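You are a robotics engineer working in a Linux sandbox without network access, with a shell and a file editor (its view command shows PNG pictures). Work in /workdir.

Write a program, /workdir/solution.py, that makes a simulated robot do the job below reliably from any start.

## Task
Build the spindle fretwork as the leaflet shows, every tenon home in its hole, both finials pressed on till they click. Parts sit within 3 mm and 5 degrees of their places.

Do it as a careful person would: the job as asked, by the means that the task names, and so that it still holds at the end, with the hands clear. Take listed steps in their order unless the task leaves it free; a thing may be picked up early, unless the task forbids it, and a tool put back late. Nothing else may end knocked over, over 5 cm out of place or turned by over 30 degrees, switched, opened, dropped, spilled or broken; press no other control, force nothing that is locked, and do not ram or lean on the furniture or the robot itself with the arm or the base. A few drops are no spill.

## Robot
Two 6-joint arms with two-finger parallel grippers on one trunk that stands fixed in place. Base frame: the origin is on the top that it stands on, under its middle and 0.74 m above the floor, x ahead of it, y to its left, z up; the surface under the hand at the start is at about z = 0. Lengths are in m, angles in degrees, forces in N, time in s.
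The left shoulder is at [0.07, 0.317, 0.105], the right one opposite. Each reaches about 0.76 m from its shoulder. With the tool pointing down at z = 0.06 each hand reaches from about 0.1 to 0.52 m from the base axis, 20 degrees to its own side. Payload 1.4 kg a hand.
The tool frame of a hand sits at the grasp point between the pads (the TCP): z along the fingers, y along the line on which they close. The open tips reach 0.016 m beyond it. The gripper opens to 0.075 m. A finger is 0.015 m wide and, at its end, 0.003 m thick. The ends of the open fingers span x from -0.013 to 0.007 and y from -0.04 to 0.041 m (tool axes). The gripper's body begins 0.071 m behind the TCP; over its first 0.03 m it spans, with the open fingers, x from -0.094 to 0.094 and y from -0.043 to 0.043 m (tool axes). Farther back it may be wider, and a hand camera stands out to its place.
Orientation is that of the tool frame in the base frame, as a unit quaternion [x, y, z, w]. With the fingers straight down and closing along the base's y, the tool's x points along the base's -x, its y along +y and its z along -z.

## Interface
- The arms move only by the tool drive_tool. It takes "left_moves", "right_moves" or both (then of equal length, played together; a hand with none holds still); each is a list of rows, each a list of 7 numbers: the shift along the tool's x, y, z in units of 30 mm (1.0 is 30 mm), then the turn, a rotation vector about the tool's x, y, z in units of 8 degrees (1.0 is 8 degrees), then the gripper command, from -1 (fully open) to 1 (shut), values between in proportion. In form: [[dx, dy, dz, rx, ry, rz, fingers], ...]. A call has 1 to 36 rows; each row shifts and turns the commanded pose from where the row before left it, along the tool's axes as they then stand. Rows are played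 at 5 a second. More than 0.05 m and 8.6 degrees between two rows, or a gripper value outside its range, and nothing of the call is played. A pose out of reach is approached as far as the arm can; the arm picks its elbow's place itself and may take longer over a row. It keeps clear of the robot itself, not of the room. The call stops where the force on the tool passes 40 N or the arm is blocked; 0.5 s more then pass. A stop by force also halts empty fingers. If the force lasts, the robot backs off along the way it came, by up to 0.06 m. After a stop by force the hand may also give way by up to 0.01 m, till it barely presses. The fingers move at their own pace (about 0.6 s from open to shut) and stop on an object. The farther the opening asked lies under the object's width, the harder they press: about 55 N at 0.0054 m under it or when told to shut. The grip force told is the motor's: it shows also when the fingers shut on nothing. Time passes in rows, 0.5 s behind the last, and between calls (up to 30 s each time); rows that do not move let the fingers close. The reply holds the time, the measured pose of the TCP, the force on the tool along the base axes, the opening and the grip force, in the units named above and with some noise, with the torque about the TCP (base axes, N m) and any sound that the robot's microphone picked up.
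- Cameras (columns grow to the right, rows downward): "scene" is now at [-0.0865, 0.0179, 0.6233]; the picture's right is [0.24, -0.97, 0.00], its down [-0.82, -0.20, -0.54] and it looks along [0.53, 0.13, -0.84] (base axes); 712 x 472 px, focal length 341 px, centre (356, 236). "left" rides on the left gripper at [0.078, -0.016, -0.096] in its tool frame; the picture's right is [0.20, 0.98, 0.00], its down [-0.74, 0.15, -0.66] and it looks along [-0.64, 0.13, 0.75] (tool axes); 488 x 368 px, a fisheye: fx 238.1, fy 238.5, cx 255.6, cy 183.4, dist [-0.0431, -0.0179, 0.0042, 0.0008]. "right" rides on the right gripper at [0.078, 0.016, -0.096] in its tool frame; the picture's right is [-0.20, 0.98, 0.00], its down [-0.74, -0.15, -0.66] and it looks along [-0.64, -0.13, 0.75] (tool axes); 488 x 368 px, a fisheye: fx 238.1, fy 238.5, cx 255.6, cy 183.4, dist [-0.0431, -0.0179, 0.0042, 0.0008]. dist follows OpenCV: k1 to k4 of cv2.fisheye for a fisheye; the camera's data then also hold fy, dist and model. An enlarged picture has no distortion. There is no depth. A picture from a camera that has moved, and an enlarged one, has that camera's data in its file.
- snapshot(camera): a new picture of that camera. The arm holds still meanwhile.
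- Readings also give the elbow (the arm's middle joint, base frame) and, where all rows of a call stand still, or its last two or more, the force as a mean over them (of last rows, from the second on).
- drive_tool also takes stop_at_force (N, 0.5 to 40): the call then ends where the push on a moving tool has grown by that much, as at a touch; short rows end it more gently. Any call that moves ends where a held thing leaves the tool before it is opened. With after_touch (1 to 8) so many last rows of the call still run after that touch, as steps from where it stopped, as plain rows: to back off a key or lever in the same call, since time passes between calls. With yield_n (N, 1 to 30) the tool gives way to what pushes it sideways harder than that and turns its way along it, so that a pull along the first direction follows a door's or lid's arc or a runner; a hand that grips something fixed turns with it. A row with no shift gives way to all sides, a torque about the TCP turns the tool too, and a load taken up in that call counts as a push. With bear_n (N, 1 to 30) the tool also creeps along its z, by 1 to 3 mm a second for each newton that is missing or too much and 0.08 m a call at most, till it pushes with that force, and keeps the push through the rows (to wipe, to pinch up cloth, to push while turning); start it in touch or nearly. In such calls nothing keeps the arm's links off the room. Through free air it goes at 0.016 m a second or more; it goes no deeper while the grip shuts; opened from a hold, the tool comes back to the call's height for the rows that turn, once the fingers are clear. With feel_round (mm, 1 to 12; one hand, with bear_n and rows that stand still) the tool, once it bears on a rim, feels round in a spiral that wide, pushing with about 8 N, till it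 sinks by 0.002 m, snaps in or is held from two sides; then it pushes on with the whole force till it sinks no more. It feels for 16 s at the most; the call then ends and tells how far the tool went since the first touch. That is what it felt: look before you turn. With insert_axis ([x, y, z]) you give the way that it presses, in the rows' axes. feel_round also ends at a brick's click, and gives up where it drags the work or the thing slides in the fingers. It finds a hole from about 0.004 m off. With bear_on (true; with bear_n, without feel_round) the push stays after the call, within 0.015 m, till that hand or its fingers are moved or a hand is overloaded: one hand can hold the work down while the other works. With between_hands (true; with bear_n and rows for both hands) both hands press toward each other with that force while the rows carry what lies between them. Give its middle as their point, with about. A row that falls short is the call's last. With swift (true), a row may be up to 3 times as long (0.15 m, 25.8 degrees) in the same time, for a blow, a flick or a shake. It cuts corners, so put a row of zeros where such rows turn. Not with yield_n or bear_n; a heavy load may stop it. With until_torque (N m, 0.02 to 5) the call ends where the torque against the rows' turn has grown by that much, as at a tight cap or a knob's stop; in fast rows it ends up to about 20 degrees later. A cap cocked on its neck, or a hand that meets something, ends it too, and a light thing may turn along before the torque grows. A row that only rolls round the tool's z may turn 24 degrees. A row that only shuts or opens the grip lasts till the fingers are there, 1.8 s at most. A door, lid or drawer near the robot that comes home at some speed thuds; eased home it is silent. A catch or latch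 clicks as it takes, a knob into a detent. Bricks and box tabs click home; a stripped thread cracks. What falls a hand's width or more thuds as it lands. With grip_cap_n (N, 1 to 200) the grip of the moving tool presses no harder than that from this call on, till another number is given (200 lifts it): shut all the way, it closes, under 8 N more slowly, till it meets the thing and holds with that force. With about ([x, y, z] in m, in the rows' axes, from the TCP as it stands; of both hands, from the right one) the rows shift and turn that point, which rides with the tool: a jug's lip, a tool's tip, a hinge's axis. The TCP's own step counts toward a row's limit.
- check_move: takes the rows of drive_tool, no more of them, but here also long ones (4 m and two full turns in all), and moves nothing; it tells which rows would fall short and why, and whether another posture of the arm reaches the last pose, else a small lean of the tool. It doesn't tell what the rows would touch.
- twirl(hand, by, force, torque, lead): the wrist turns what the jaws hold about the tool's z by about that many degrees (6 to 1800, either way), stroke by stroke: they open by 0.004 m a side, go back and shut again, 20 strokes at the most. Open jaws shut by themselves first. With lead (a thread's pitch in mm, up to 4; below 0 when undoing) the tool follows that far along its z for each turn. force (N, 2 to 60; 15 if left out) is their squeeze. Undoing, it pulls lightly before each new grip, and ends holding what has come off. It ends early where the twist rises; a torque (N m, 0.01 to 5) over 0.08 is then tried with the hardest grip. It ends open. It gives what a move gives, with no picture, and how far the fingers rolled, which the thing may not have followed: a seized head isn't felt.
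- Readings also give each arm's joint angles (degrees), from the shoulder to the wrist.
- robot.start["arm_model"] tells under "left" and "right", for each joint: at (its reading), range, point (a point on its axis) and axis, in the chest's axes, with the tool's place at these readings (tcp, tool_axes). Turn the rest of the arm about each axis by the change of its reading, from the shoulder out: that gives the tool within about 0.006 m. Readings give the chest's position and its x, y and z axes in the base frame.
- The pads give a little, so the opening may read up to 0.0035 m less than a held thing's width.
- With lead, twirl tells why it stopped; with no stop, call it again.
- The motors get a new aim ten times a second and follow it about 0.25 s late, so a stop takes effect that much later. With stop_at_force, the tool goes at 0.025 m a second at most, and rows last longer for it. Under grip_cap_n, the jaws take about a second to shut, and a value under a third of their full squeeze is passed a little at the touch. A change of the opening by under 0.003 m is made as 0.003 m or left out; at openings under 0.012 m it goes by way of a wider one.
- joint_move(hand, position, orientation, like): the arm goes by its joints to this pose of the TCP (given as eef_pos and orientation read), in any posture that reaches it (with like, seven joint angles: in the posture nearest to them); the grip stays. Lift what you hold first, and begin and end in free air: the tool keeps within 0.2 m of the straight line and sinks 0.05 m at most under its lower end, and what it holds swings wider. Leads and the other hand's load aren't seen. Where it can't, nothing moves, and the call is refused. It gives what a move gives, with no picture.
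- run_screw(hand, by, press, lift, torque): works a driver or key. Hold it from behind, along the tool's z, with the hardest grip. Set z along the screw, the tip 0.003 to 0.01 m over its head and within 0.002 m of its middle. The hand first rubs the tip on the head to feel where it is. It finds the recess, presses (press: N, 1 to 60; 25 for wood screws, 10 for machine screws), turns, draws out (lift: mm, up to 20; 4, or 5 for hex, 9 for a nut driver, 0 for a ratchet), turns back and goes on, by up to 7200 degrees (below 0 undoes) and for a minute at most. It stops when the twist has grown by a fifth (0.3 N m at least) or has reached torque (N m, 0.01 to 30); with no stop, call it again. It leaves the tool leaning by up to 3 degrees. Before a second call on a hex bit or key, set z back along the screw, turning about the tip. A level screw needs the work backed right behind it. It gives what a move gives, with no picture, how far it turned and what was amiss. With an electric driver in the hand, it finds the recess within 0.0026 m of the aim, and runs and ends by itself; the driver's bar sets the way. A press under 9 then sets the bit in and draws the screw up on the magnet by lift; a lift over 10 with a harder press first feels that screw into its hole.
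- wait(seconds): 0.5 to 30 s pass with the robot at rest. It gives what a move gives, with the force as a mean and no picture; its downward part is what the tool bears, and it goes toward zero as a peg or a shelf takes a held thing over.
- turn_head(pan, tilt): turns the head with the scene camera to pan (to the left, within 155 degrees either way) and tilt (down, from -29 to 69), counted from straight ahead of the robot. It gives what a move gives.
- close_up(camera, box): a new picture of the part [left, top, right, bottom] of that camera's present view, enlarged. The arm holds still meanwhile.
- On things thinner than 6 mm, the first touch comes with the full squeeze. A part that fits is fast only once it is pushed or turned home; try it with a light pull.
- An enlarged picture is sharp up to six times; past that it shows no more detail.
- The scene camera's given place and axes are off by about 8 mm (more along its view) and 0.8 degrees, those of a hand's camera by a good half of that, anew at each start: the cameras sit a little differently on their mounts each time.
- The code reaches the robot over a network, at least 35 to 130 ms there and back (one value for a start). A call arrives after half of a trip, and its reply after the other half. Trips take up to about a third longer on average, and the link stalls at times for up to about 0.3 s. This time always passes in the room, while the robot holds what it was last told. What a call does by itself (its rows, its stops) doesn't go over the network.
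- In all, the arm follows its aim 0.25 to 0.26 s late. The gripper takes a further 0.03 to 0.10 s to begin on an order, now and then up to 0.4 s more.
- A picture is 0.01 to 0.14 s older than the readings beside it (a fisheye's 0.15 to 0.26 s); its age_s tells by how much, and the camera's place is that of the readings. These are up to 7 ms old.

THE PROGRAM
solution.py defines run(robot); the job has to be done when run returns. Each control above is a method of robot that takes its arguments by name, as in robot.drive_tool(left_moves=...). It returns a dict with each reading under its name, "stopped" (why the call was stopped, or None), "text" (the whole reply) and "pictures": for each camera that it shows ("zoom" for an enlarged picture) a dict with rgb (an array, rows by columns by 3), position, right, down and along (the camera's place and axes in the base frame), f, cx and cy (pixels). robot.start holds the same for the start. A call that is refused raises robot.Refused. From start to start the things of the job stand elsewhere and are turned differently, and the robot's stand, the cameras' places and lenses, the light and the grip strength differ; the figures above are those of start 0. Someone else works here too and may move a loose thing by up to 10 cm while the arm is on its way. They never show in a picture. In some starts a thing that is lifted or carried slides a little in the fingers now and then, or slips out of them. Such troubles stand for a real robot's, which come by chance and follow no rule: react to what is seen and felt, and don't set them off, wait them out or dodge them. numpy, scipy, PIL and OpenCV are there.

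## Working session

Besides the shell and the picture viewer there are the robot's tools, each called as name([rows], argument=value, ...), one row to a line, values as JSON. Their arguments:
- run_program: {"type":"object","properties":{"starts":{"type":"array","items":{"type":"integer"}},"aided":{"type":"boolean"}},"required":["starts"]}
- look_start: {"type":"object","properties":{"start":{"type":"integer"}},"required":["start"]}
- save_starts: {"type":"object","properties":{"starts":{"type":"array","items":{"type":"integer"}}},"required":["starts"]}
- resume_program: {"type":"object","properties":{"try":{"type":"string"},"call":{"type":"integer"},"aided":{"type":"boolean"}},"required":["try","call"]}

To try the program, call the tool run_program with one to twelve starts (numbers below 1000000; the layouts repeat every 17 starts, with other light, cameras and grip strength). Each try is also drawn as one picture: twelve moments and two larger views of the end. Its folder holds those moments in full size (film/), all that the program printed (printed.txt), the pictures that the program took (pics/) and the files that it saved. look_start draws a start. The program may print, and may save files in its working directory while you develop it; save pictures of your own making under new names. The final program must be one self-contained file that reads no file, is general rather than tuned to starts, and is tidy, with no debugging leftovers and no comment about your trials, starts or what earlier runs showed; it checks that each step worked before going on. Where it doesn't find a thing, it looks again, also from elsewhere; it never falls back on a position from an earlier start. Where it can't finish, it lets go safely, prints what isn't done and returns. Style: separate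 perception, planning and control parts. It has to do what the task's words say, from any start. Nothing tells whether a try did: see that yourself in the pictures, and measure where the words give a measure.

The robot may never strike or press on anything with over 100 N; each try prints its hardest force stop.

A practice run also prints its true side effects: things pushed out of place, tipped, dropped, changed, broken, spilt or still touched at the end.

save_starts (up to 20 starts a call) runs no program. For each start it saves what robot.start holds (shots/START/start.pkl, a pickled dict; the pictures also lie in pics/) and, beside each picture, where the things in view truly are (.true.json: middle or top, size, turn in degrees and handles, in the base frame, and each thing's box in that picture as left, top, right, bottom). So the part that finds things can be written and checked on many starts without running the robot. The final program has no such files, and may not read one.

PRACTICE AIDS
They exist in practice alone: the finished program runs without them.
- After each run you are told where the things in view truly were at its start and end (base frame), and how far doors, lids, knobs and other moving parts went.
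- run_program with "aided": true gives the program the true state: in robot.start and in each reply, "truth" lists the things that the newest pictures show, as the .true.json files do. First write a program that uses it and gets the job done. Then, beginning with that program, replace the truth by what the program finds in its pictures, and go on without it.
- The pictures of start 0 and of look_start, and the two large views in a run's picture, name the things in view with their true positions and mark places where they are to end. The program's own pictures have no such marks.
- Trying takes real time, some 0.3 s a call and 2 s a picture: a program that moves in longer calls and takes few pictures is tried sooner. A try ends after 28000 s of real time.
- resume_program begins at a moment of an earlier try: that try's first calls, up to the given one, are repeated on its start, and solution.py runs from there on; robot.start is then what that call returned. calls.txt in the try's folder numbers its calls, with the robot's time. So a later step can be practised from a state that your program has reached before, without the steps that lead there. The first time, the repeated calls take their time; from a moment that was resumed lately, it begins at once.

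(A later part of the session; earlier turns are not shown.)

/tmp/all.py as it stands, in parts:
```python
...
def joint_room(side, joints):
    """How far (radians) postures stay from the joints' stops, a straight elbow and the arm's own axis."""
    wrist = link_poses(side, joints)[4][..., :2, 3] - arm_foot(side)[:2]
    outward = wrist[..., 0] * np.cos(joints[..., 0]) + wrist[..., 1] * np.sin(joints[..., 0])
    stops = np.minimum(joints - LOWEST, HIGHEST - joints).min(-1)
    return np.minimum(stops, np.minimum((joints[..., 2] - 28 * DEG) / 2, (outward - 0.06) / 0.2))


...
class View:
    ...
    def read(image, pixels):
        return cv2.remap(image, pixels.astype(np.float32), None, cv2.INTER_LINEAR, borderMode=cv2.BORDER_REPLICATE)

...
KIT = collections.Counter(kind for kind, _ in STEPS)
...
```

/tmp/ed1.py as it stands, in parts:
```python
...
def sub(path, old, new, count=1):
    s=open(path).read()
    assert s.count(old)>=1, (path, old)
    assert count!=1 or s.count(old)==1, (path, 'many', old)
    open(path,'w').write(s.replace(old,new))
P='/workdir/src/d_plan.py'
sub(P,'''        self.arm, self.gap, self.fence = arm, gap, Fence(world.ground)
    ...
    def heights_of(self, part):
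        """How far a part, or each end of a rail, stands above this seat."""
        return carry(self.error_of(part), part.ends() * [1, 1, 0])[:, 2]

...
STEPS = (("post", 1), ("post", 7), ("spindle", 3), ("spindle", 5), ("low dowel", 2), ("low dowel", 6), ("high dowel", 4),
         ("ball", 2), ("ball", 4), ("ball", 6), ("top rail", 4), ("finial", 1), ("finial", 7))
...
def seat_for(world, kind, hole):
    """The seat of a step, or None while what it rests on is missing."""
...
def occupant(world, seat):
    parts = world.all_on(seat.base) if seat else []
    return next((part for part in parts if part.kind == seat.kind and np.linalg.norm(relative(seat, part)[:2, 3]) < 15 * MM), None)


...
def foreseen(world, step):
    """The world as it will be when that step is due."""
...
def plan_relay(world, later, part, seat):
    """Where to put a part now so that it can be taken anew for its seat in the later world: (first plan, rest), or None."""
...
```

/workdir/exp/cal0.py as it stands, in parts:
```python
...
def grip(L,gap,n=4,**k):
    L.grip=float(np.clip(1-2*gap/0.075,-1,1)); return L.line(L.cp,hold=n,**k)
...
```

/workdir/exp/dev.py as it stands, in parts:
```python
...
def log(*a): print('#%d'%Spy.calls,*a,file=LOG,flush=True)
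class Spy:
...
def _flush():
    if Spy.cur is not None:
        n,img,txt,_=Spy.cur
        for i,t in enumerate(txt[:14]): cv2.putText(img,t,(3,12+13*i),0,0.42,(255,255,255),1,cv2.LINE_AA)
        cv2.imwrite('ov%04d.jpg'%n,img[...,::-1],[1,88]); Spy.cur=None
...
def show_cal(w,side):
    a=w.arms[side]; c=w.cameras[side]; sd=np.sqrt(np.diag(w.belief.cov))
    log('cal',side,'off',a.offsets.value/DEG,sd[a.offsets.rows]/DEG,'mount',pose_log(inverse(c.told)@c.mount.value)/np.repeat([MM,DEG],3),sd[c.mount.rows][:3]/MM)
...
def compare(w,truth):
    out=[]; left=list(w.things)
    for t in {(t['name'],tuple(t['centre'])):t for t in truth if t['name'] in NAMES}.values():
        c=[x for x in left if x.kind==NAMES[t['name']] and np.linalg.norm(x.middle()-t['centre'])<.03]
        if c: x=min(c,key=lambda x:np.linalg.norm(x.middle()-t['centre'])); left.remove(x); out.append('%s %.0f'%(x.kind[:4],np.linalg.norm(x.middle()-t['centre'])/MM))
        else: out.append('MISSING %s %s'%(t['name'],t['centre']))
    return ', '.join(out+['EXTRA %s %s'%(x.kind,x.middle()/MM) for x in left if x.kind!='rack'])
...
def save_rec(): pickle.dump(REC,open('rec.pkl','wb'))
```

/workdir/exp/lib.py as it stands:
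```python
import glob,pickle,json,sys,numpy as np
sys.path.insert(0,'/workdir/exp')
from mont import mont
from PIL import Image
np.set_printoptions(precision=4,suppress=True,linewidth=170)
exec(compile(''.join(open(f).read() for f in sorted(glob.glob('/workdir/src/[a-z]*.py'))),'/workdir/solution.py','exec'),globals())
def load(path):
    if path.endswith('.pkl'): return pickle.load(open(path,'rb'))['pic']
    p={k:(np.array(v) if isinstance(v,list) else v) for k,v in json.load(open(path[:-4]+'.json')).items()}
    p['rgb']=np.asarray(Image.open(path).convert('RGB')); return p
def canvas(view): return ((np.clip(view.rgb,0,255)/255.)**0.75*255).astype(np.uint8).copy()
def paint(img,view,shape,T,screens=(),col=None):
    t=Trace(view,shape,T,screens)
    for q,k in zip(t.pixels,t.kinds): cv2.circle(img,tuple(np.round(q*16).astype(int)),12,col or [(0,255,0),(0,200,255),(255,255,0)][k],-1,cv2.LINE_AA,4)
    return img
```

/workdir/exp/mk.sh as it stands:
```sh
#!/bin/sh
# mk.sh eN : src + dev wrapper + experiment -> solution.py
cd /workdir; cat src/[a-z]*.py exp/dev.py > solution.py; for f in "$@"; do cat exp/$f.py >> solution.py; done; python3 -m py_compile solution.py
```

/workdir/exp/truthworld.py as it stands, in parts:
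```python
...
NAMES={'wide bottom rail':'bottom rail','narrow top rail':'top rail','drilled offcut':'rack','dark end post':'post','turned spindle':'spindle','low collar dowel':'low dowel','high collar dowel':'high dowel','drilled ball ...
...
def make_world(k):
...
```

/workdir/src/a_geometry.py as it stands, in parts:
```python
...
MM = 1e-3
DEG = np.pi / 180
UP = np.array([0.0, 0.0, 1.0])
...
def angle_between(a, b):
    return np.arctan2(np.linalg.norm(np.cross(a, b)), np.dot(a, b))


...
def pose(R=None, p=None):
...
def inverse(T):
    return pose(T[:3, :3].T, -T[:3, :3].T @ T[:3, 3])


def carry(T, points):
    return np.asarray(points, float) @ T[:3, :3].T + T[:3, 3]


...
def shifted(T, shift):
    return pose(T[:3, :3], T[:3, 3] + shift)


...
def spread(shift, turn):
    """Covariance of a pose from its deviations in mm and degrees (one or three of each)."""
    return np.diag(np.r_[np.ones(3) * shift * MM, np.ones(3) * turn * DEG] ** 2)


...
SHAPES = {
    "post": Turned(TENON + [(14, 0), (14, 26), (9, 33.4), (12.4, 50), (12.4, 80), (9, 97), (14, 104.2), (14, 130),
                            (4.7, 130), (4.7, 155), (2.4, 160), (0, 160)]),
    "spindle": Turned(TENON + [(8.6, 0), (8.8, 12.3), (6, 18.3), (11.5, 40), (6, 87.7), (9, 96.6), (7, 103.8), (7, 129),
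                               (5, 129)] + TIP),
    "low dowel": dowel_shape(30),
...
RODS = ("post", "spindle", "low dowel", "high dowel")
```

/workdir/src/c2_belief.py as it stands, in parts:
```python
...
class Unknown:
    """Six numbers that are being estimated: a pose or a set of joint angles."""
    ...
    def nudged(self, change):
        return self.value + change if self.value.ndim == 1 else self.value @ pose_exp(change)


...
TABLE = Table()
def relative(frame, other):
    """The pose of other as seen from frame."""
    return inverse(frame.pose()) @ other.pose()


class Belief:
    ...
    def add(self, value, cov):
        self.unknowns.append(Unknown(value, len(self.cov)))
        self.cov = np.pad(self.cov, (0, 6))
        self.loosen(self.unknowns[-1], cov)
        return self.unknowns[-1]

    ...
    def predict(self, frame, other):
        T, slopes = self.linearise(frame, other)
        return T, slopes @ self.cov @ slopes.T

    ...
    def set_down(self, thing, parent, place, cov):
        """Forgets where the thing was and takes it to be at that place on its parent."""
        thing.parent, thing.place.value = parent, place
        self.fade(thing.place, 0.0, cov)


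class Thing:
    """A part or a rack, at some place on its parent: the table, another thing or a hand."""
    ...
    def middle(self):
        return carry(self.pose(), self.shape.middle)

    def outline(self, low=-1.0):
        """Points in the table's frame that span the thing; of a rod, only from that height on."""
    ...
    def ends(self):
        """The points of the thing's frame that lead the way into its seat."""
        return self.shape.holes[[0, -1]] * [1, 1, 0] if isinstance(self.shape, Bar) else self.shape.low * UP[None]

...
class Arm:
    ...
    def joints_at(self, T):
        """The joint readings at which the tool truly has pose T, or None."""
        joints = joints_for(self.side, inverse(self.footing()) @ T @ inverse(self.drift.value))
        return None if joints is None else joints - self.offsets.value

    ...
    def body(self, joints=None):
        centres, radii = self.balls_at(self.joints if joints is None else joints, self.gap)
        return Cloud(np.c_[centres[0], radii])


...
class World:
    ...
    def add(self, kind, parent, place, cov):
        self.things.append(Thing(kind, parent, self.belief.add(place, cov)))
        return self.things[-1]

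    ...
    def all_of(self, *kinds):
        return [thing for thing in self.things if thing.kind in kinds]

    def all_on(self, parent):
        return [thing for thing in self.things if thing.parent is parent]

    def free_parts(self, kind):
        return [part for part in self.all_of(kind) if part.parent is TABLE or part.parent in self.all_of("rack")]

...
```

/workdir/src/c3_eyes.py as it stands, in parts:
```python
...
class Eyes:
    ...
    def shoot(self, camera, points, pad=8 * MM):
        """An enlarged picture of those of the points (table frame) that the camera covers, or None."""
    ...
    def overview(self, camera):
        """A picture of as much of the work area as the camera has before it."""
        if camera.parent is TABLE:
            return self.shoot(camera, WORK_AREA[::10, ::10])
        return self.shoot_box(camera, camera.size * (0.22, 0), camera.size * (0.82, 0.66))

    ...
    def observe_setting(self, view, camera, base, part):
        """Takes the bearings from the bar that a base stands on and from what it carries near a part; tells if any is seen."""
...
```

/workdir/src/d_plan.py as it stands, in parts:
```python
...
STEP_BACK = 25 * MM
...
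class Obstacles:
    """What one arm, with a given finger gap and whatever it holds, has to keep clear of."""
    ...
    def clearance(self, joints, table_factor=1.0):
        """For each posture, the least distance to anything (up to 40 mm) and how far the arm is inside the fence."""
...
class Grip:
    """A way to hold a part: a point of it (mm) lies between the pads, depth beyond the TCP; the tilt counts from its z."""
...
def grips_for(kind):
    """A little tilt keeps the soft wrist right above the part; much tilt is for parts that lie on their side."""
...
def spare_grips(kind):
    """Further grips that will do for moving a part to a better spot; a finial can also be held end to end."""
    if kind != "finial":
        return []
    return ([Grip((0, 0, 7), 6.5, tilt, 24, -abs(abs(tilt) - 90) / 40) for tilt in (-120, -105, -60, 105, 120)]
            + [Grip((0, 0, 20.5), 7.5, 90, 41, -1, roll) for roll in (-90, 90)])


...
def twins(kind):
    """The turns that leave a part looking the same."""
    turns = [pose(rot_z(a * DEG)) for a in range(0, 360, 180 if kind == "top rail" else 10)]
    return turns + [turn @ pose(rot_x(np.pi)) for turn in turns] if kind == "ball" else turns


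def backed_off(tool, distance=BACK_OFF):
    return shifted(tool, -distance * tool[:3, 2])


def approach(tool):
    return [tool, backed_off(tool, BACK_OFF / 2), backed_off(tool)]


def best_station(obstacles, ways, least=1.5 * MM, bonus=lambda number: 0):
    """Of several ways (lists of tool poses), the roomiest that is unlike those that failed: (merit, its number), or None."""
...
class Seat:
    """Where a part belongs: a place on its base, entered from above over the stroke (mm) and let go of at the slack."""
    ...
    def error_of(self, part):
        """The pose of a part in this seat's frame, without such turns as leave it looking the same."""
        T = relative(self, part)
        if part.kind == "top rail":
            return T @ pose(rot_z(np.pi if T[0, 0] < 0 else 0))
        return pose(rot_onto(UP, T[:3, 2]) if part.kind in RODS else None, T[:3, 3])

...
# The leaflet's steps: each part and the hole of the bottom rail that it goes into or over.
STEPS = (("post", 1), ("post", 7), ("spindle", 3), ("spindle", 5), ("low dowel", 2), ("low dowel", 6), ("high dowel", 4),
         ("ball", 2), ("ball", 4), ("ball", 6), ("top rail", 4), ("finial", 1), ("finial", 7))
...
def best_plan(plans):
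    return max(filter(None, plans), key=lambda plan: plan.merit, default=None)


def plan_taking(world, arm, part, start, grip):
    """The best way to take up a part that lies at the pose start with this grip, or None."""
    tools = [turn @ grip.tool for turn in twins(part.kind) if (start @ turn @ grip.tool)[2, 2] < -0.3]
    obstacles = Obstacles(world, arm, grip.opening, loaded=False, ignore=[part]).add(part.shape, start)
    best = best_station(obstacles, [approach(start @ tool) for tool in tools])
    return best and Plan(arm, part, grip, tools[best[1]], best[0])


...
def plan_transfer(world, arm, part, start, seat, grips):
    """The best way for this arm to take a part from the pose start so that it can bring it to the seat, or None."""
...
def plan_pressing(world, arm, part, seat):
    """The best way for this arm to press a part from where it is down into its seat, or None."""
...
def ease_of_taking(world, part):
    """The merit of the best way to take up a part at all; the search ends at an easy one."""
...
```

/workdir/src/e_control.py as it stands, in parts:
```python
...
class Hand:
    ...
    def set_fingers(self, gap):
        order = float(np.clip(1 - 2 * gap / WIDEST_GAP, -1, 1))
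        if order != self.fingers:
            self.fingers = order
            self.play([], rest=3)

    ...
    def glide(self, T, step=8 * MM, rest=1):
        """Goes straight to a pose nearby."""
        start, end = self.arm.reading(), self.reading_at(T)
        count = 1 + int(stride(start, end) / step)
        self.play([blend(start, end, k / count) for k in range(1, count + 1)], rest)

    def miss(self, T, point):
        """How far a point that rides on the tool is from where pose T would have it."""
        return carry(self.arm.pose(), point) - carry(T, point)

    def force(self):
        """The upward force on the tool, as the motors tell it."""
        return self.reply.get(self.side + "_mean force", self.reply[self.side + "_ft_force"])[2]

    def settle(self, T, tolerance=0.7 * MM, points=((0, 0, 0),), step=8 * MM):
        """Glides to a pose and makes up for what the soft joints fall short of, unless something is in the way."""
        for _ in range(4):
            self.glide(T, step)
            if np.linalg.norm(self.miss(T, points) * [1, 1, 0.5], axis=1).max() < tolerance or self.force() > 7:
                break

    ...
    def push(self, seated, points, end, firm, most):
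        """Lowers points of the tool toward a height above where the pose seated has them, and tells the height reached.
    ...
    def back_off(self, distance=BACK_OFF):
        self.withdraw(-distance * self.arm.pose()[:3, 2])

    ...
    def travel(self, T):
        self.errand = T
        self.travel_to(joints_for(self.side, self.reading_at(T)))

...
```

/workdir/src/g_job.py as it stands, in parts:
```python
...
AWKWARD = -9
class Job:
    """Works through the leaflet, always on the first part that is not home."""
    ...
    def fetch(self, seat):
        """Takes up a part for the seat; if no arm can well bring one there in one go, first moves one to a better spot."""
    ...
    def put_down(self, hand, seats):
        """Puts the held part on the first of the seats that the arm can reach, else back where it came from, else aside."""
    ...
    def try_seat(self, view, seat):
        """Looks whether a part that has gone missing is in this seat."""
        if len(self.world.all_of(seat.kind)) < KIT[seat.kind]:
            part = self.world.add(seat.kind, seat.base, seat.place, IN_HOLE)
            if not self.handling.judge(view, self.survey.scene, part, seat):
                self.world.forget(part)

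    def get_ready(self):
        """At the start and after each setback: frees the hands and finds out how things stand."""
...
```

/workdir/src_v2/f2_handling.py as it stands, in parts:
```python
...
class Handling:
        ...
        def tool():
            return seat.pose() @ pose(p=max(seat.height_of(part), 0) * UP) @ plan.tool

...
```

```bash
cd /workdir; cat > /tmp/ed3.py <<'EOF'
exec(open('/tmp/ed1.py').read().split("P='/workdir")[0])
G='/workdir/src/g_job.py'
sub(G,'''        if len(self.world.all_of(seat.kind)) < KIT[seat.kind]:''','''        if seat is not None and len(self.world.all_of(seat.kind)) < KIT[seat.kind]:''')
EOF
python3 /tmp/ed3.py
cat > exp/watch.py <<'EOF'


def wrap(cls,name,before=None,after=None):
    f=getattr(cls,name)
    def g(self,*a,**k):
        if before: before(self,*a,**k)
        try: r=f(self,*a,**k)
        except Trouble as t:
            if not getattr(t,'logged',0): t.logged=1; log('TROUBLE in',name,t)
            raise
        if after: after(r,self,*a,**k)
        return r
    setattr(cls,name,g)
def pl(p): return '%s %s tilt%d w%d merit %.1f at %s'%(p.arm.side,p.part.kind,tilt_of(p.grip),p.grip.width/MM,p.merit,p.part.middle()/MM)
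def near_truth(part):
    c=[t for t in Spy.truth if NAMES.get(t['name'])==part.kind]
    if not c: return ''
    t=min(c,key=lambda t:np.linalg.norm(part.middle()-t['centre']))
    return 'TRUE %s tilt %s'%(np.array(t['centre'])/MM,t.get('tilt'))
wrap(Job,'advance',lambda s,k,h:log('== advance',k,h,'t=%.0f'%Spy.clock))
wrap(Job,'get_ready',lambda s:log('== get_ready'),lambda r,s:log('RESULT',compare(s.world,Spy.truth)))
wrap(Job,'review',lambda s:log('== review'),lambda r,s:log('open',r[:3]))
wrap(Job,'move_aside',lambda s,p,seat,l:log('move_aside',p.kind,'early' if l is not s.world else ''))
wrap(Survey,'learn_arm',lambda s,h:log('learn',h.side),lambda r,s,h:show_cal(s.world,h.side))
wrap(Survey,'search',lambda s,k:log('search',{a:len(s.world.all_of(a)) for a,b in k.items() if len(s.world.all_of(a))<b}))
def _picked(r,s,h,p):
    log('picked gap %.1f'%(h.arm.gap/MM),'off',(carry(p.part.place.value,carry(p.tool,p.grip.contact))-p.grip.contact)/MM,'axis %.1f'%(angle_between(p.part.place.value[:3,2],inverse(p.tool)[:3,2])/DEG))
wrap(Handling,'pick',lambda s,h,p:log('pick',pl(p)),_picked)
class P: seated=None; steps=[]; seat=None
def _put(s,h,seat,p): P.seat=seat; log('put',pl(p),'->',seat.pose()[:3,3]/MM)
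wrap(Handling,'put',_put)
wrap(Handling,'press',lambda s,h,seat,p:log('press',pl(p)))
wrap(Handling,'line_up')
def _held(r,s,h,part,base=TABLE):
    seat=P.seat
    if base is not TABLE: log('  over seat',carry(relative(seat,part),part.ends()).ravel()/MM,'lean %.1f'%(angle_between(seat.pose()[:3,2],part.pose()[:3,2])/DEG),'doubt %.1f'%(np.sqrt(np.trace(s.belief.predict(seat,part)[1][:2,:2]))/MM))
wrap(Handling,'sight_held',None,_held)
wrap(Handling,'judge',None,lambda r,s,v,c,part,seat:log('  judge',c.name,part.kind,r,'h',seat.heights_of(part)/MM,'tip',carry(seat.error_of(part),143*MM*UP)[:2]/MM if part.kind in RODS else '','home',part.home,'clicked' if part.clicked else '',near_truth(part)))
def _push0(s,seated,point,end,firm,most): P.seated,P.point,P.steps=seated,point,[]
wrap(Hand,'push',_push0,lambda r,s,seated,point,end,firm,most:log('  push end %.1f firm %.0f most %.0f -> %.1f |'%(end/MM,firm,most,r/MM),' '.join(P.steps)))
def _re(r,s,a,b):
    m=s.miss(P.seated,P.point)/MM; m=m[m[:,2].argmax()]; P.steps.append('%.1f:%.0fN(%.0f,%.0f;%.0f)'%(m[2],s.force(),m[0],m[1],angle_between(s.arm.pose()[:3,2],P.seated[:3,2])/DEG))
wrap(Hand,'reaim',None,_re)
wrap(Hand,'travel_to')
def main(robot,body):
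    robot=Spy(robot); t0=time.process_time(); J=Job(robot)
    try: body(J)
    except Exception:
        import traceback; log(traceback.format_exc()); print(traceback.format_exc()[-600:])
    _flush(); save_rec(); print('calls %d pics %d clock %.0f cpu %.0f'%(Spy.calls,Spy.pics,Spy.clock,time.process_time()-t0))
EOF
cat > exp/full.py <<'EOF'
MOST_SETBACKS=6
def run(robot): main(robot,Job.do)
EOF
cat > exp/t6.py <<'EOF'
# offline: plan the whole job on the truth of each layout
from truthworld import *
import time,os
np.set_printoptions(precision=2,suppress=True,linewidth=200)
def tilt_of(g): return round((180-np.degrees(np.arctan2(g.tool[0,2],g.tool[2,2]))+180)%360-180)
for k in map(int,sys.argv[1:]):
    w,start=make_world(k); t0=time.process_time()
    for t in w.all_on(TABLE): w.ground+=list(t.outline()[:,:2])
    cur='left'; out=[]; w.arms['left'].learnt=True
    def pick(f):
        global cur
        ps=[p for p in (f(a) for a in w.arms.values()) if p]
        if not ps: return None
        p=max(ps,key=lambda p:p.merit+(p.arm.side==cur)+(p.arm.side=='left')); cur=p.arm.side; return p
    d=lambda p:'%s%d%s(%.0f)'%(p.arm.side[0].upper(),tilt_of(p.grip),'@%d'%(p.grip.tool[0,3]/MM) if p.part.kind=='top rail' else '',p.merit) if p else 'NONE'
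    def relay(part,seat,later):
        rl=plan_relay(w,later,part,seat)
        if not rl: return ''
        w.belief.set_down(part,rl[1].base,rl[1].place,spread(1,1)); return 'RELAY %s%s%s>'%(d(rl[0]),'E' if rl[0].grip.width>.04 else '',(rl[1].pose()[:2,3]/MM).round())
    for step in (('ball',4),('finial',1)):
        for part in w.free_parts(step[0]):
            later=foreseen(w,step); e=ease_of_taking(later,part)
            if e<-5: 
                n=ease_of_taking(w,part); out.append('[%s later %.1f now %.1f %s]'%(part.kind,e,n,relay(part,seat_for(later,*step),later) if e<-6 and n>e+2 else ''))
    out.append('(%.0fs)'%(time.process_time()-t0))
    for kind,hole in STEPS:
        seat=seat_for(w,kind,hole); parts=w.free_parts(kind); txt=kind[:2]+str(hole)+':'
        if not parts: out.append(txt+'unknown'); w.add(kind,seat.base,seat.place,spread(1,1)); continue
        if kind=='top rail' and os.environ.get('STRAIGHT'):
            out.append('{'+' '.join(d(pick(lambda a:plan_pressing(w,a,occupant(w,seat_for(w,*s)),seat_for(w,*s)))) for s in STEPS[:7])+'}')
        f=lambda a:best_plan(plan_transfer(w,a,p,p.pose(),seat,grips_for(kind)) for p in parts)
        p=pick(f)
        if p is None or p.merit<AWKWARD:
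            for part in parts:
                r=relay(part,seat,w)
                if r: txt+=r; p=pick(f); break
        txt+=d(p); part=p.part if p else parts[0]
        if kind in('ball','finial','top rail'):
            w.belief.set_down(part,seat.base,shifted(seat.place,seat.slack*UP),spread(1,1)); txt+='+'+d(pick(lambda a:plan_pressing(w,a,part,seat)))
        w.belief.set_down(part,seat.base,seat.place,spread(1,1))
        if kind not in RODS: out.append(txt)
    print(k,' '.join(out),'cpu %.0f'%(time.process_time()-t0),flush=True)
EOF
cd exp; export OMP_NUM_THREADS=1 STRAIGHT=1; (python3 t6.py 0 1 2 3 4 5 6 7 8 > /tmp/a.txt 2>&1 &) ; python3 t6.py 9 10 11 12 13 14 15 16 > /tmp/b.txt 2>&1; sleep 25; cat /tmp/a.txt /tmp/b.txt
```

```text
0 (0s) ba2:L20(-2)+L36(-9) ba4:L25(-2)+L14(-5) ba6:L25(-2)+L36(-9) {L11(-0) L11(-0) L11(-0) L11(-0) L11(-0) L11(-0) L11(-0)} to4:L32@69(-6)+L20@21(-3) fi1:L80(-5)+L15(-3) fi7:L70(-5)+L17(-3) cpu 9
1 (0s) ba2:L20(-2)+L36(-9) ba4:L20(-2)+L14(-5) ba6:L30(-2)+L36(-9) {L11(-0) L13(-1) L11(-0) L11(-0) L11(-0) L11(-1) L11(-0)} to4:L20@-3(-3)+L20@-3(-1) fi1:R80(-4)+L15(-3) fi7:L70(-5)+L24(-5) cpu 10
2 (0s) ba2:L20(-2)+L36(-9) ba4:L20(-2)+L14(-5) ba6:L25(-2)+L36(-9) {L11(-0) L11(-0) L11(-0) L11(-0) L11(-0) L11(-0) L11(-0)} to4:L32@44(-5)+L-20@3(-2) fi1:RELAY L90(-1)E[139.  90.]>L80(-3)+L15(-3) fi7:RELAY L105(-1)[176.  14.]>L80(-3)+L20(-4) cpu 15
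3 (0s) ba2:L20(-2)+L28(-9) ba4:L20(-2)+L14(-5) ba6:L20(-2)+L36(-9) {L11(-0) L11(-0) L11(-0) L11(-0) L11(-0) L11(-0) L11(-0)} to4:L32@119(-7)+L20@96(-4) fi1:RELAY L90(-1)E[384. 134.]>L80(-6)+L15(-3) fi7:R90(-6)+L15(-3) cpu 13
4 (0s) ba2:L20(-2)+L36(-9) ba4:L25(-2)+L14(-5) ba6:L25(-2)+L36(-9) {L11(-0) L11(-0) L11(-0) L11(-0) L11(-0) L11(-0) L11(-0)} to4:L32@44(-6)+L20@21(-3) fi1:RELAY L90(-1)E[130. 141.]>L80(-4)+L15(-3) fi7:RELAY L90(-1)E[130. 141.]>L80(-3)+L17(-3) cpu 17
5 (0s) ba2:L25(-2)+L36(-9) ba4:L36(-4)+L14(-5) ba6:R30(-2)+L36(-9) {L11(-0) L11(-0) L11(-0) L11(-0) L11(-0) L11(-0) L11(-0)} to4:L32@44(-5)+L-20@3(-3) fi1:L80(-4)+L15(-3) fi7:RELAY L105(-1)[160. 141.]>L80(-3)+L17(-4) cpu 12
6 (0s) ba2:L20(-2)+L36(-9) ba4:L20(-2)+L14(-5) ba6:L20(-2)+L36(-9) {L11(-0) L13(-1) L11(-0) L11(-0) L11(-0) L11(-1) L11(-0)} to4:L32@-5(-4)+L20@-3(-2) fi1:L80(-5)+L15(-3) fi7:RELAY R-70(-2)[210. 120.]>L80(-4)+L24(-5) cpu 13
7 (0s) ba2:L20(-2)+L36(-9) ba4:L20(-2)+L14(-5) ba6:L20(-2)+L36(-9) {L11(-0) L17(-2) L11(-0) L11(-0) L11(-0) L15(-2) L11(-0)} to4:L20@-3(-3)+L20@-3(-1) fi1:L80(-5)+L15(-3) fi7:L70(-4)+R15(-3) cpu 10
8 (0s) ba2:L20(-2)+L36(-9) ba4:L25(-2)+L14(-5) ba6:L25(-2)+L36(-9) {L11(-0) L11(-0) L11(-0) L11(-0) L11(-0) L11(-0) L11(-0)} to4:L32@44(-5)+L-20@3(-2) fi1:L90(-4)+L15(-3) fi7:R70(-5)+R15(-3) cpu 9
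9 (0s) ba2:L20(-2)+L36(-9) ba4:L20(-2)+L14(-5) ba6:L25(-2)+L36(-9) {L11(-0) L11(-0) L11(-0) L11(-0) L11(-0) L11(-0) L11(-0)} to4:L32@119(-8)+L-20@-71(-5) fi1:RELAY L105(-1)[130. 111.]>L80(-3)+L15(-3) fi7:RELAY L90(-1)E[ 236. -134.]>L80(-4)+L15(-3) cpu 14
10 (0s) ba2:L20(-2)+L36(-9) ba4:L20(-2)+L14(-5) ba6:L20(-2)+L36(-9) {L11(-0) R11(-0) L11(-0) L11(-1) L11(-0) L17(-2) L11(-0)} to4:L32@-5(-4)+L-20@3(-2) fi1:R80(-3)+L15(-3) fi7:RELAY L-70(-1)[210. -60.]>L80(-4)+R17(-3) cpu 12
11 (0s) ba2:L20(-2)+L36(-9) ba4:L20(-2)+L14(-5) ba6:L30(-3)+L36(-9) {L11(-0) L13(-1) L11(-0) L11(-0) L11(-0) L11(-1) L11(-0)} to4:L20@-3(-3)+L20@-3(-1) fi1:L80(-5)+L15(-3) fi7:RELAY L-70(-1)[180. 150.]>L80(-4)+L24(-5) cpu 14
12 (0s) ba2:L20(-2)+L36(-9) ba4:L20(-2)+L14(-5) ba6:L20(-2)+L36(-9) {L11(-0) R11(-0) L11(-0) L11(-1) L11(-0) L17(-2) L11(-0)} to4:L32@-5(-4)+L20@-3(-2) fi1:R80(-4)+L15(-3) fi7:RELAY L-60(-1)[116.  76.]>L80(-4)+R17(-3) cpu 13
13 (0s) ba2:L20(-2)+L36(-9) ba4:L20(-2)+L14(-5) ba6:R25(-2)+L36(-9) {L11(-0) L11(-0) L11(-0) L11(-0) L11(-0) L11(-1) L11(-0)} to4:L32@-5(-4)+L20@-3(-2) fi1:R80(-4)+L15(-3) fi7:RELAY L90(-1)E[130. 141.]>L80(-3)+L20(-4) cpu 13
14 (0s) ba2:L20(-2)+L36(-9) ba4:L20(-2)+L14(-5) ba6:L25(-2)+L36(-9) {L11(-0) L15(-1) L11(-0) L11(-0) L11(-0) L13(-1) L11(-0)} to4:L32@-5(-4)+L20@-3(-2) fi1:L80(-4)+L15(-3) fi7:R90(-5)+R20(-4) cpu 9
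15 (0s) ba2:L20(-2)+L36(-9) ba4:L20(-2)+L14(-5) ba6:L20(-2)+L36(-9) {L11(-0) L11(-0) L11(-0) L11(-0) L11(-0) L11(-0) L11(-0)} to4:L20@71(-6)+L20@21(-3) fi1:L80(-8)+L15(-3) fi7:RELAY R120(-2)[ 169. -180.]>R80(-3)+L17(-3) cpu 17
16 (0s) ba2:L20(-2)+L36(-9) ba4:L20(-2)+L14(-5) ba6:L20(-2)+L36(-9) {L11(-0) L11(-0) L11(-0) L11(-0) L11(-0) L11(-0) L11(-0)} to4:L32@44(-5)+L20@-3(-2) fi1:R80(-3)+L15(-3) fi7:L80(-3)+L17(-3) cpu 9
```

```bash
cd /workdir/exp; cat > t10.py <<'EOF'
from truthworld import *
np.set_printoptions(precision=0,suppress=True,linewidth=200)
def tilt_of(g): return round((180-np.degrees(np.arctan2(g.tool[0,2],g.tool[2,2]))+180)%360-180)
for k in map(int,sys.argv[1:]):
    w,start=make_world(k)
    for t in w.all_on(TABLE): w.ground+=list(t.outline()[:,:2])
    for step in (('ball',4),('finial',1)):
        for part in w.free_parts(step[0]):
            later=foreseen(w,step); res=[]
            for ww in (later,w):
                ps=[plan_taking(ww,a,part,part.pose(),g) for a in w.arms.values() for g in grips_for(part.kind)+spare_grips(part.kind)]
                res.append(sorted([p for p in ps if p],key=lambda p:-p.merit))
            if len(res[0])<6 or res[0][0].merit<-2: print(k,part.kind,part.middle()/MM,'later',len(res[0]),['%s%d%s %.1f'%(p.arm.side[0],tilt_of(p.grip),'E' if p.grip.width>.04 else '',p.merit) for p in res[0][:4]],'now',len(res[1]),['%s%d %.1f'%(p.arm.side[0],tilt_of(p.grip),p.merit) for p in res[1][:3]])
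EOF
OMP_NUM_THREADS=1 python3 t10.py $(seq 0 16)
```

```text
1 finial [171.  -5.  12.] later 5 ['r90E -0.8', 'l90E -0.8', 'r-80 -1.7', 'r80 -2.0'] now 13 ['r90 -0.8', 'l90 -0.8', 'l-90 -0.9']
2 finial [143. 244.  12.] later 2 ['r90E -0.8', 'l90E -1.5'] now 4 ['r90 -0.8', 'l90 -1.5', 'l70 -1.7']
3 finial [153. 204.  12.] later 2 ['r90E -0.9', 'l90E -1.0'] now 6 ['r90 -0.9', 'l90 -1.0', 'l90 -1.2']
4 finial [220. 313.  12.] later 3 ['l90E -1.0', 'r90E -1.1', 'l90E -1.3'] now 4 ['l90 -1.0', 'r90 -1.1', 'l90 -1.2']
4 finial [467.   8.  12.] later 5 ['r-60 -0.9', 'r-70 -0.9', 'l90E -1.1', 'r90E -1.6'] now 3 ['l90 -0.8', 'r90 -1.6', 'r90 -1.7']
5 ball [143. 242.  13.] later 5 ['r45 -0.9', 'r36 -0.9', 'r30 -0.9', 'r25 -1.4'] now 5 ['r45 -0.9', 'r36 -0.9', 'r30 -0.9']
6 finial [ 509. -168.   12.] later 4 ['r-60 -1.2', 'r90E -1.8', 'r-70 -1.9', 'r-80 -3.0'] now 4 ['r-60 -1.2', 'r90 -1.8', 'r-70 -1.9']
7 finial [152. 247.  12.] later 5 ['r-60 -1.2', 'l80 -1.3', 'l70 -1.7', 'l55 -2.0'] now 6 ['l90 -0.9', 'r-60 -1.2', 'l80 -1.3']
12 finial [493. -22.  12.] later 2 ['l-60 -1.0', 'r-120 -10.6'] now 4 ['r90 -0.9', 'l-60 -1.0', 'l90 -1.4']
12 finial [ 374. -226.   12.] later 5 ['r90 -1.2', 'r90E -1.4', 'r80 -2.0', 'r105 -3.0'] now 5 ['r90 -1.2', 'r80 -2.0', 'r105 -3.0']
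13 ball [128. 226.  13.] later 5 ['r45 -0.8', 'r36 -0.8', 'r30 -0.9', 'r25 -1.0'] now 5 ['r45 -0.8', 'r36 -0.8', 'r30 -0.9']
14 finial [ 482. -256.   12.] later 4 ['r90E -1.1', 'r90 -2.8', 'r105 -3.7', 'r120 -5.9'] now 4 ['r90 -2.6', 'r90 -2.8', 'r105 -3.7']
15 finial [141. 254.  12.] later 1 ['r120 -2.0'] now 2 ['r120 -2.0', 'l90 -2.9']
```

```bash
cd /workdir/exp; cat > t11.py <<'EOF'
from truthworld import *
np.set_printoptions(precision=0,suppress=True,linewidth=200)
def tilt_of(g): return round((180-np.degrees(np.arctan2(g.tool[0,2],g.tool[2,2]))+180)%360-180)
rng=np.random.default_rng(1)
extra=[Grip((0,0,7),6.5,t,24,0) for t in (-135,-45,45,135)]+[Grip((0,0,20.5),7.5,90,41,-1,r) for r in ()]
for k,xy in ((15,(141,254)),(2,(143,244)),(3,(153,204)),(12,(493,-22))):
  for trial in range(8):
    w,start=make_world(k)
    for t in w.all_on(TABLE): w.ground+=list(t.outline()[:,:2])
    for a in w.arms.values():
        rows=np.r_[a.offsets.rows,a.foot.rows]; d=rng.multivariate_normal(np.zeros(12),w.belief.cov[np.ix_(rows,rows)])
        a.offsets.value=a.offsets.nudged(d[:6]); a.foot.value=a.foot.nudged(d[6:])
    part=min(w.free_parts('finial'),key=lambda p:np.linalg.norm(p.middle()[:2]/MM-xy))
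    part.place.value=shifted(part.place.value,np.r_[rng.normal(0,4,2),0]*MM)
    later=foreseen(w,('finial',1)); res=[]
    for ww in (later,w):
        ps=[plan_taking(ww,a,part,part.pose(),g) for a in w.arms.values() for g in grips_for(part.kind)+spare_grips(part.kind)+extra]
        res.append(sorted([p for p in ps if p],key=lambda p:-p.merit))
    f=lambda r:' '.join('%s%d%s:%.1f'%(p.arm.side[0],tilt_of(p.grip),'E' if p.grip.width>.04 else '',p.merit) for p in r[:5])
    print(k,'later',f(res[0]),'| now',f(res[1]))
EOF
OMP_NUM_THREADS=1 python3 t11.py; grep -n "finial" ../runs/023_start15/log.txt | head -8; grep "cal " ../runs/023_start15/log.txt
```

```text
15 later r120:-1.3 | now r120:-1.3
15 later r120:-1.9 | now r120:-1.9 l90E:-3.9
15 later r120:-2.2 | now r120:-2.2 l90E:-2.2
15 later  | now l90E:-2.6
15 later r120:-1.3 | now r120:-1.3 l90E:-1.4
15 later r120:-2.6 | now r120:-2.6
15 later r120:-1.5 | now r120:-1.5
15 later  | now r-120:-4.4
2 later r90E:-0.8 l90E:-0.9 l80:-1.1 l90:-1.9 | now r90E:-0.8 l90E:-0.9 l80:-1.1 l70:-1.6 l90:-1.9
2 later r90E:-0.8 l90E:-2.7 | now r90E:-0.8 l70:-2.0 l90E:-3.9
2 later r90E:-2.5 | now r90E:-2.5 l62:-2.8
2 later r90E:-0.8 l90E:-0.9 | now r90E:-0.8 l90E:-0.9 l62:-4.1
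2 later r90E:-0.8 l90E:-1.0 | now r90E:-0.8 l90E:-1.0 l70:-2.2
2 later r90E:-0.8 l80:-2.2 | now r90E:-0.8 l70:-1.7 l80:-2.2 l62:-2.3
2 later r90E:-0.8 l90E:-1.0 l80:-1.1 | now r90E:-0.8 l90E:-1.0 l80:-1.1 l70:-1.6
2 later  | now 
3 later r90E:-0.8 l90E:-1.0 | now r90E:-0.8 l90E:-1.0 l90E:-1.2 r120:-1.8 l-105:-2.9
3 later r90E:-0.9 l90E:-0.9 | now r90E:-0.9 l90E:-0.9 r120:-1.8 l-90:-2.6 l-105:-4.1
3 later r90E:-0.9 l90E:-1.0 | now r90E:-0.8 l90E:-1.0 l90E:-1.4 r120:-1.9
3 later r90E:-0.9 l90E:-1.0 | now l-90:-0.8 r90E:-0.9 l90E:-1.0 l90E:-1.2 r120:-2.0
3 later r90E:-0.9 l90E:-0.9 | now r90E:-0.9 l90E:-0.9 r120:-2.7 l90E:-3.1 l-105:-3.8
3 later r90E:-0.9 l90E:-1.0 | now r90E:-0.9 l90E:-1.0 l90E:-3.5
3 later r90E:-0.9 l90E:-0.9 | now r90E:-0.9 l90E:-0.9 r120:-2.1 l-105:-2.8 r-105:-3.7
3 later r90E:-0.8 l90E:-1.0 | now r90E:-0.8 l90E:-1.0 l90E:-1.2 l-90:-2.4 l-105:-3.5
12 later l-60:-1.1 l-45:-1.3 r-120:-11.4 | now r90E:-0.9 l-60:-1.1 l90E:-1.3 r-120:-11.4
12 later l-60:-1.1 l-45:-1.3 r90E:-3.4 | now r90E:-0.9 l-60:-1.1 l90E:-1.7
12 later l-60:-1.1 l-45:-1.3 | now r90E:-0.9 l-60:-1.1 l90E:-1.3
12 later l-60:-1.2 l-45:-1.4 r135:-9.0 r-120:-10.5 | now r90E:-0.9 l-60:-1.2 l90E:-1.6 r135:-9.0 r-120:-10.5
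12 later l-60:-1.0 l-45:-1.2 r90E:-2.9 l90E:-3.0 | now r90E:-0.9 l-60:-1.0 l90E:-1.5 l90E:-3.5
12 later l-60:-1.2 l-45:-1.2 r105:-4.9 r-90:-5.0 r120:-6.4 | now r90E:-0.9 l-60:-1.2 r105:-4.9 r-90:-5.0 r120:-6.4
12 later l-60:-1.0 l-45:-1.3 l-70:-2.7 r90E:-3.3 r-120:-11.2 | now r90E:-0.8 l-60:-1.0 l90E:-1.3 l-70:-2.7 r-120:-11.2
12 later l-60:-1.1 l-45:-1.2 r-120:-11.1 | now r90E:-0.9 l-60:-1.1 l90E:-2.3 r-120:-11.1
21:#14    try s finial q0.90 n92 s1 o1.00 [163.2 243.1  12. ] ball:0.22 fini:0.90 
22:#15    try s finial q0.41 n43 s8 o0.36 [250.8 546.8  11.9] ball:0.16 fini:0.38 NO
24:#16    try s finial q0.36 n31 s7 o0.39 [291.7 609.6  12. ] ball:0.00 fini:0.33 NO
27:#18    try s finial q0.91 n78 s0 o1.00 [440.3 457.   12.1] ball:0.31 fini:0.90 
425:#505 == advance finial 1 t=796
426:#505 pick left finial tilt90 w41 merit -3.3 at [422.  466.3  12. ]
427:#509    fit l finial q0.82 n186 s7 d3.8/0.4 
428:#511    fit l finial q0.78 n164 s2 d1.1/0.3 
#32 cal left off [-1.1  0.3 -1.1  2.3 -3.9 -0.7] [0.4 0.3 0.7 0.5 0.3 0.3] mount [-0.2 -2.8  2.4  0.6 -0.  -0.1] [0.4 0.6 0.6]
```

```bash
cd /workdir/exp; cat > t12.py <<'EOF'
from truthworld import *
np.set_printoptions(precision=0,suppress=True,linewidth=200)
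def tilt_of(g): return round((180-np.degrees(np.arctan2(g.tool[0,2],g.tool[2,2]))+180)%360-180)
for k,xy in ((15,(141,254)),(2,(143,244))):
    w,start=make_world(k)
    for t in w.all_on(TABLE): w.ground+=list(t.outline()[:,:2])
    part=min(w.free_parts('finial'),key=lambda p:np.linalg.norm(p.middle()[:2]/MM-xy))
    print(k,part.middle()/MM,'yaw',np.arctan2(*part.pose()[1::-1,2])/DEG)
    for a in w.arms.values():
      for g in [Grip((0,0,7),6.5,t,24,0) for t in (-135,-120,-105,-90,-75,-60,-45,45,60,75,90,105,120,135)]+[Grip((0,0,20.5),7.5,90,41,-1,r) for r in (-90,90)]:
        ob=Obstacles(w,a,g.opening,loaded=False,ignore=[part]).add(part.shape,part.pose()); rows=[]
        for n,turn in enumerate(twins('finial')):
            T=part.pose()@turn@g.tool
            if T[2,2]>-.3: continue
            J=[a.joints_at(x) for x in approach(T)]
            if any(j is None for j in J): continue
            J=np.array(J); room=joint_room(a.side,J).min()/DEG; cl=ob.clearance(J,4.)[0].min()/MM
            S=ob.solids; who=[]
            ob.solids=[]; base=ob.clearance(J,4.)[0].min()/MM; own=ob.clearance(J,400.)[0].min()/MM
            for i,s in enumerate(S):
                ob.solids=[s]; c=ob.clearance(J,4.)[0].min()/MM
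                if c<min(base,3)-.01: who.append('%s%.0f'%([kk for kk,v in SHAPES.items() if v is s[0]][:1] or 'arm',c))
            ob.solids=S
            rows.append((min(room,cl*2),'room %.0f cl %.1f table/own %.1f %s q %s'%(room,cl,base,who,J[0]/DEG)))
        if rows and max(rows)[0]>-25: print('  ',a.side[0],tilt_of(g),'E' if g.width>.04 else '',max(rows)[1])
EOF
OMP_NUM_THREADS=1 python3 t12.py
```

```text
15 [141. 254.  12.] yaw 134.0
   l -120  room 11 cl -2.6 table/own -2.6 [] q [-39.  11. 132.  67.  -3.   6.]
   l 90 E room 15 cl -9.4 table/own -9.4 [] q [-99.   1. 152.  61. -23.  30.]
   l 90 E room 14 cl 3.1 table/own 6.3 [] q [ 13.  -1. 145.  63.  15. -27.]
   r -120  room -0 cl -0.2 table/own 4.7 ["['bottom rail']-0"] q [ 69.  51.  66.  49. -27. 118.]
   r -105  room -1 cl 6.0 table/own 6.0 [] q [ 73.  58.  47.  68. -13. 119.]
   r 105  room 2 cl -6.3 table/own -6.3 [] q [ 82.  62.  35.  66.  -6. -52.]
   r 120  room 3 cl 8.0 table/own 9.0 [] q [ 76.  61.  38.  64. -25. -54.]
   r 135  room 25 cl -8.2 table/own -2.6 ["['bottom rail']-8"] q [ 74.  42.  79.  26. -34. -54.]
   r 90 E room 9 cl -12.5 table/own 12.4 ['arm-6', 'arm-12'] q [85. 57. 47. 53. 19. 37.]
2 [143. 244.  12.] yaw -4.0
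   l 60  room 12 cl -0.5 table/own 4.7 ["['finial']-0"] q [-18.   6. 138.  65.   7. -12.]
   l 75  room 16 cl 3.4 table/own 3.4 [] q [-21. -12. 145.  61.   4. -17.]
   l 90  room 17 cl -3.2 table/own -3.2 [] q [-27. -30. 151.  59.  -0. -23.]
   l 90 E room 15 cl 5.9 table/own 5.9 [] q [-64.  -8. 144.  61. -10.  28.]
   r 90 E room 28 cl 8.0 table/own 13.8 [] q [81. 39. 83. 18. -3. -4.]
```

```bash
cd /workdir/exp; cat > t11.py <<'EOF'
from truthworld import *
np.set_printoptions(precision=0,suppress=True,linewidth=200)
rng=np.random.default_rng(1)
def tight(g): g.opening=g.width+11*MM; return g
fine=[Grip((0,0,7),6.5,s*t,24,0) for t in range(45,136,6) for s in (-1,1)]
E=lambda:[Grip((0,0,20.5),7.5,90,41,-1,r) for r in (-90,90)]
sets={'old':grips_for('finial')+spare_grips('finial'),'fine':fine+E(),'tight':[tight(g) for g in [Grip((0,0,7),6.5,s*t,24,0) for t in range(45,136,6) for s in (-1,1)]+E()],
 'high':fine+E()+[Grip((0,0,7),11,s*t,24,0) for t in range(45,136,6) for s in (-1,1)]+[Grip((0,0,20.5),11,90,41,-1,r) for r in (-90,90)]}
for k,xy in ((15,(141,254)),(2,(143,244)),(7,(152,247)),(4,(220,313))):
  cnt={n:[0,0] for n in sets}
  for trial in range(40):
    w,start=make_world(k)
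    for t in w.all_on(TABLE): w.ground+=list(t.outline()[:,:2])
    for a in w.arms.values():
        rows=np.r_[a.offsets.rows,a.foot.rows]; d=rng.multivariate_normal(np.zeros(12),w.belief.cov[np.ix_(rows,rows)])
        a.offsets.value=a.offsets.nudged(d[:6]); a.foot.value=a.foot.nudged(d[6:])
    part=min(w.free_parts('finial'),key=lambda p:np.linalg.norm(p.middle()[:2]/MM-xy))
    part.place.value=shifted(part.place.value,np.r_[rng.normal(0,4,2),0]*MM)
    later=foreseen(w,('finial',1))
    for n,gs in sets.items():
      for i,ww in enumerate((later,w)):
        cnt[n][i]+=not any(plan_taking(ww,a,part,part.pose(),g) for a in w.arms.values() for g in gs)
  print(k,cnt,flush=True)
EOF
OMP_NUM_THREADS=1 timeout 500 python3 t11.py
```

```text
15 {'old': [12, 3], 'fine': [3, 0], 'tight': [3, 0], 'high': [0, 0]}
2 {'old': [3, 3], 'fine': [3, 3], 'tight': [3, 3], 'high': [0, 0]}
7 {'old': [7, 0], 'fine': [0, 0], 'tight': [0, 0], 'high': [0, 0]}
4 {'old': [0, 0], 'fine': [0, 0], 'tight': [0, 0], 'high': [0, 0]}
```

```bash
cd /workdir; cat > /tmp/ed4.py <<'EOF'
exec(open('/tmp/ed1.py').read().split("P='/workdir")[0])
P='/workdir/src/d_plan.py'
sub(P,'''    return ([Grip((0, 0, 7), 6.5, tilt, 24, -abs(abs(tilt) - 90) / 40) for tilt in (-120, -105, -60, 105, 120)]
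            + [Grip((0, 0, 20.5), 7.5, 90, 41, -1, roll) for roll in (-90, 90)])
''','''    depths = ((7, 0), (11, -1.5))
    return ([Grip((0, 0, 7), depth, sign * tilt, 24, merit - abs(tilt - 90) / 40)
             for depth, merit in depths for tilt in range(48, 136, 7) for sign in (-1, 1)]
            + [Grip((0, 0, 20.5), depth, 90, 41, merit - 2, roll) for depth, merit in depths for roll in (-90, 90)])
''')
EOF
python3 /tmp/ed4.py; grep -n "def spare_grips" -A9 src/d_plan.py
cat > exp/e24.py <<'EOF'
def probe(J):
    J.get_ready(); w=J.world; H=J.handling
    hand=J.survey.hand
    seat=seat_for(w,'low dowel',4); J.fetch(seat); hand=J.survey.hand; J.put_down(hand,[seat]); rod=occupant(w,seat)
    bs=Seat('ball',rod,pose(p=43*MM*UP),100)
    for tilt in (14,22,30):
        grip=Grip((0,0,13),16.5,tilt,12.5,0,pinch=False)
        tools=[turn@grip.tool for turn in twins('post')]
        best=best_station(Obstacles(w,hand.arm,grip.opening,ignore=[rod]),[[bs.pose()@shifted(t,h*UP) for h in (0,.04)] for t in tools]); tool=tools[best[1]]
        hand.set_fingers(grip.opening); top=bs.pose()@shifted(tool,40*MM*UP)
        hand.travel(backed_off(top,STEP_BACK))
        view=H.eyes.shoot(hand.camera,rod.outline(),15*MM); H.eyes.observe_setting(view,hand.camera,rod,Thing('ball',rod,Unknown(np.eye(4),0)))
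        top=bs.pose()@shifted(tool,40*MM*UP); hand.glide(backed_off(top,STEP_BACK)); hand.settle(top,step=5*MM); hand.set_fingers(14.5*MM)
        log('PROBE tilt',tilt,'gap',hand.arm.gap/MM)
        hand.push(bs.pose()@tool,[grip.contact],8*MM,4,7)
        hand.push(bs.pose()@tool,[grip.contact],-14*MM,4,7)
        H.eyes.shoot(H.scene,rod.outline(),40*MM); H.eyes.overview(hand.camera)
        hand.set_fingers(grip.opening); hand.glide(top); hand.back_off(STEP_BACK)
def run(robot): main(robot,probe)
EOF
sh exp/mk.sh watch e24 && echo built
```

```text
148:def spare_grips(kind):
149-    """Further grips that will do for moving a part to a better spot; a finial can also be held end to end."""
150-    if kind != "finial":
151-        return []
152-    depths = ((7, 0), (11, -1.5))
153-    return ([Grip((0, 0, 7), depth, sign * tilt, 24, merit - abs(tilt - 90) / 40)
154-             for depth, merit in depths for tilt in range(48, 136, 7) for sign in (-1, 1)]
155-            + [Grip((0, 0, 20.5), depth, 90, 41, merit - 2, roll) for depth, merit in depths for roll in (-90, 90)])
156-
157-
built
```

run_program(starts=[0], aided=true)

```text
start 0: the program ran to its end; ended at 379 s after 185 calls; force stops 0; side effects: none; picture: runs/024_start0/film.png
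truly, at the start (base frame, m): wide bottom rail middle [0.311, 0.213, 0.012], turned -89.0 degrees; dark end post middle [0.305, 0.436, 0.097], turned -91.0 degrees; low collar dowel middle [0.186, -0.058, 0.088], turned -87.0 degrees; turned spindle middle [0.437, 0.434, 0.088], turned -91.0 degrees; high collar dowel middle [0.318, -0.051, 0.088], turned -87.0 degrees; turned spindle middle [0.252, -0.055, 0.088], turned -87.0 degrees; low collar dowel middle [0.24, 0.437, 0.088], turned -91.0 degrees; dark end post middle [0.371, 0.435, 0.097], turned -91.0 degrees; drilled ball middle [0.473, 0.51, 0.013], turned 109.0 degrees; drilled ball middle [0.324, -0.166, 0.013], turned 67.0 degrees; drilled ball middle [0.162, 0.085, 0.013], turned 66.0 degrees; narrow top rail middle [0.465, 0.184, 0.009], turned -84.0 degrees; acorn finial middle [0.207, 0.026, 0.012], turned 179.0 degrees; acorn finial middle [0.397, 0.111, 0.012], turned 74.0 degrees; red twenty amp breaker middle [0.38, -0.275, 0.033], turned -90.0 degrees; yellow twenty five amp breaker middle [0.38, -0.33, 0.033], turned -90.0 degrees
truly, at the end (base frame, m): wide bottom rail middle [0.311, 0.213, 0.012], turned -89.0 degrees; dark end post middle [0.305, 0.436, 0.097], turned -91.0 degrees; low collar dowel middle [0.186, -0.058, 0.088], turned -87.0 degrees; turned spindle middle [0.437, 0.434, 0.088], turned -91.0 degrees; high collar dowel middle [0.318, -0.051, 0.088], turned -87.0 degrees; turned spindle middle [0.252, -0.055, 0.088], turned -87.0 degrees; low collar dowel middle [0.311, 0.213, 0.086], turned -149.0 degrees; dark end post middle [0.371, 0.435, 0.097], turned -91.0 degrees; drilled ball middle [0.473, 0.51, 0.013], turned 109.0 degrees; drilled ball middle [0.324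, -0.166, 0.013], turned 67.0 degrees; drilled ball middle [0.162, 0.085, 0.013], turned 66.0 degrees; narrow top rail middle [0.465, 0.184, 0.009], turned -84.0 degrees; acorn finial middle [0.207, 0.026, 0.012], turned 179.0 degrees; acorn finial middle [0.397, 0.111, 0.012], turned 74.0 degrees; drilled offcut middle [0.338, 0.435, 0.013], turned -91.0 degrees; drilled offcut middle [0.285, -0.053, 0.013], turned -87.0 degrees
truly, parts that move: lift crank wheel turns from 0 (shut) to 2880 (open) degrees: -0 at the start, -0 to -0 on the way, -0 at the end
calls 185 pics 72 clock 379 cpu 122
```

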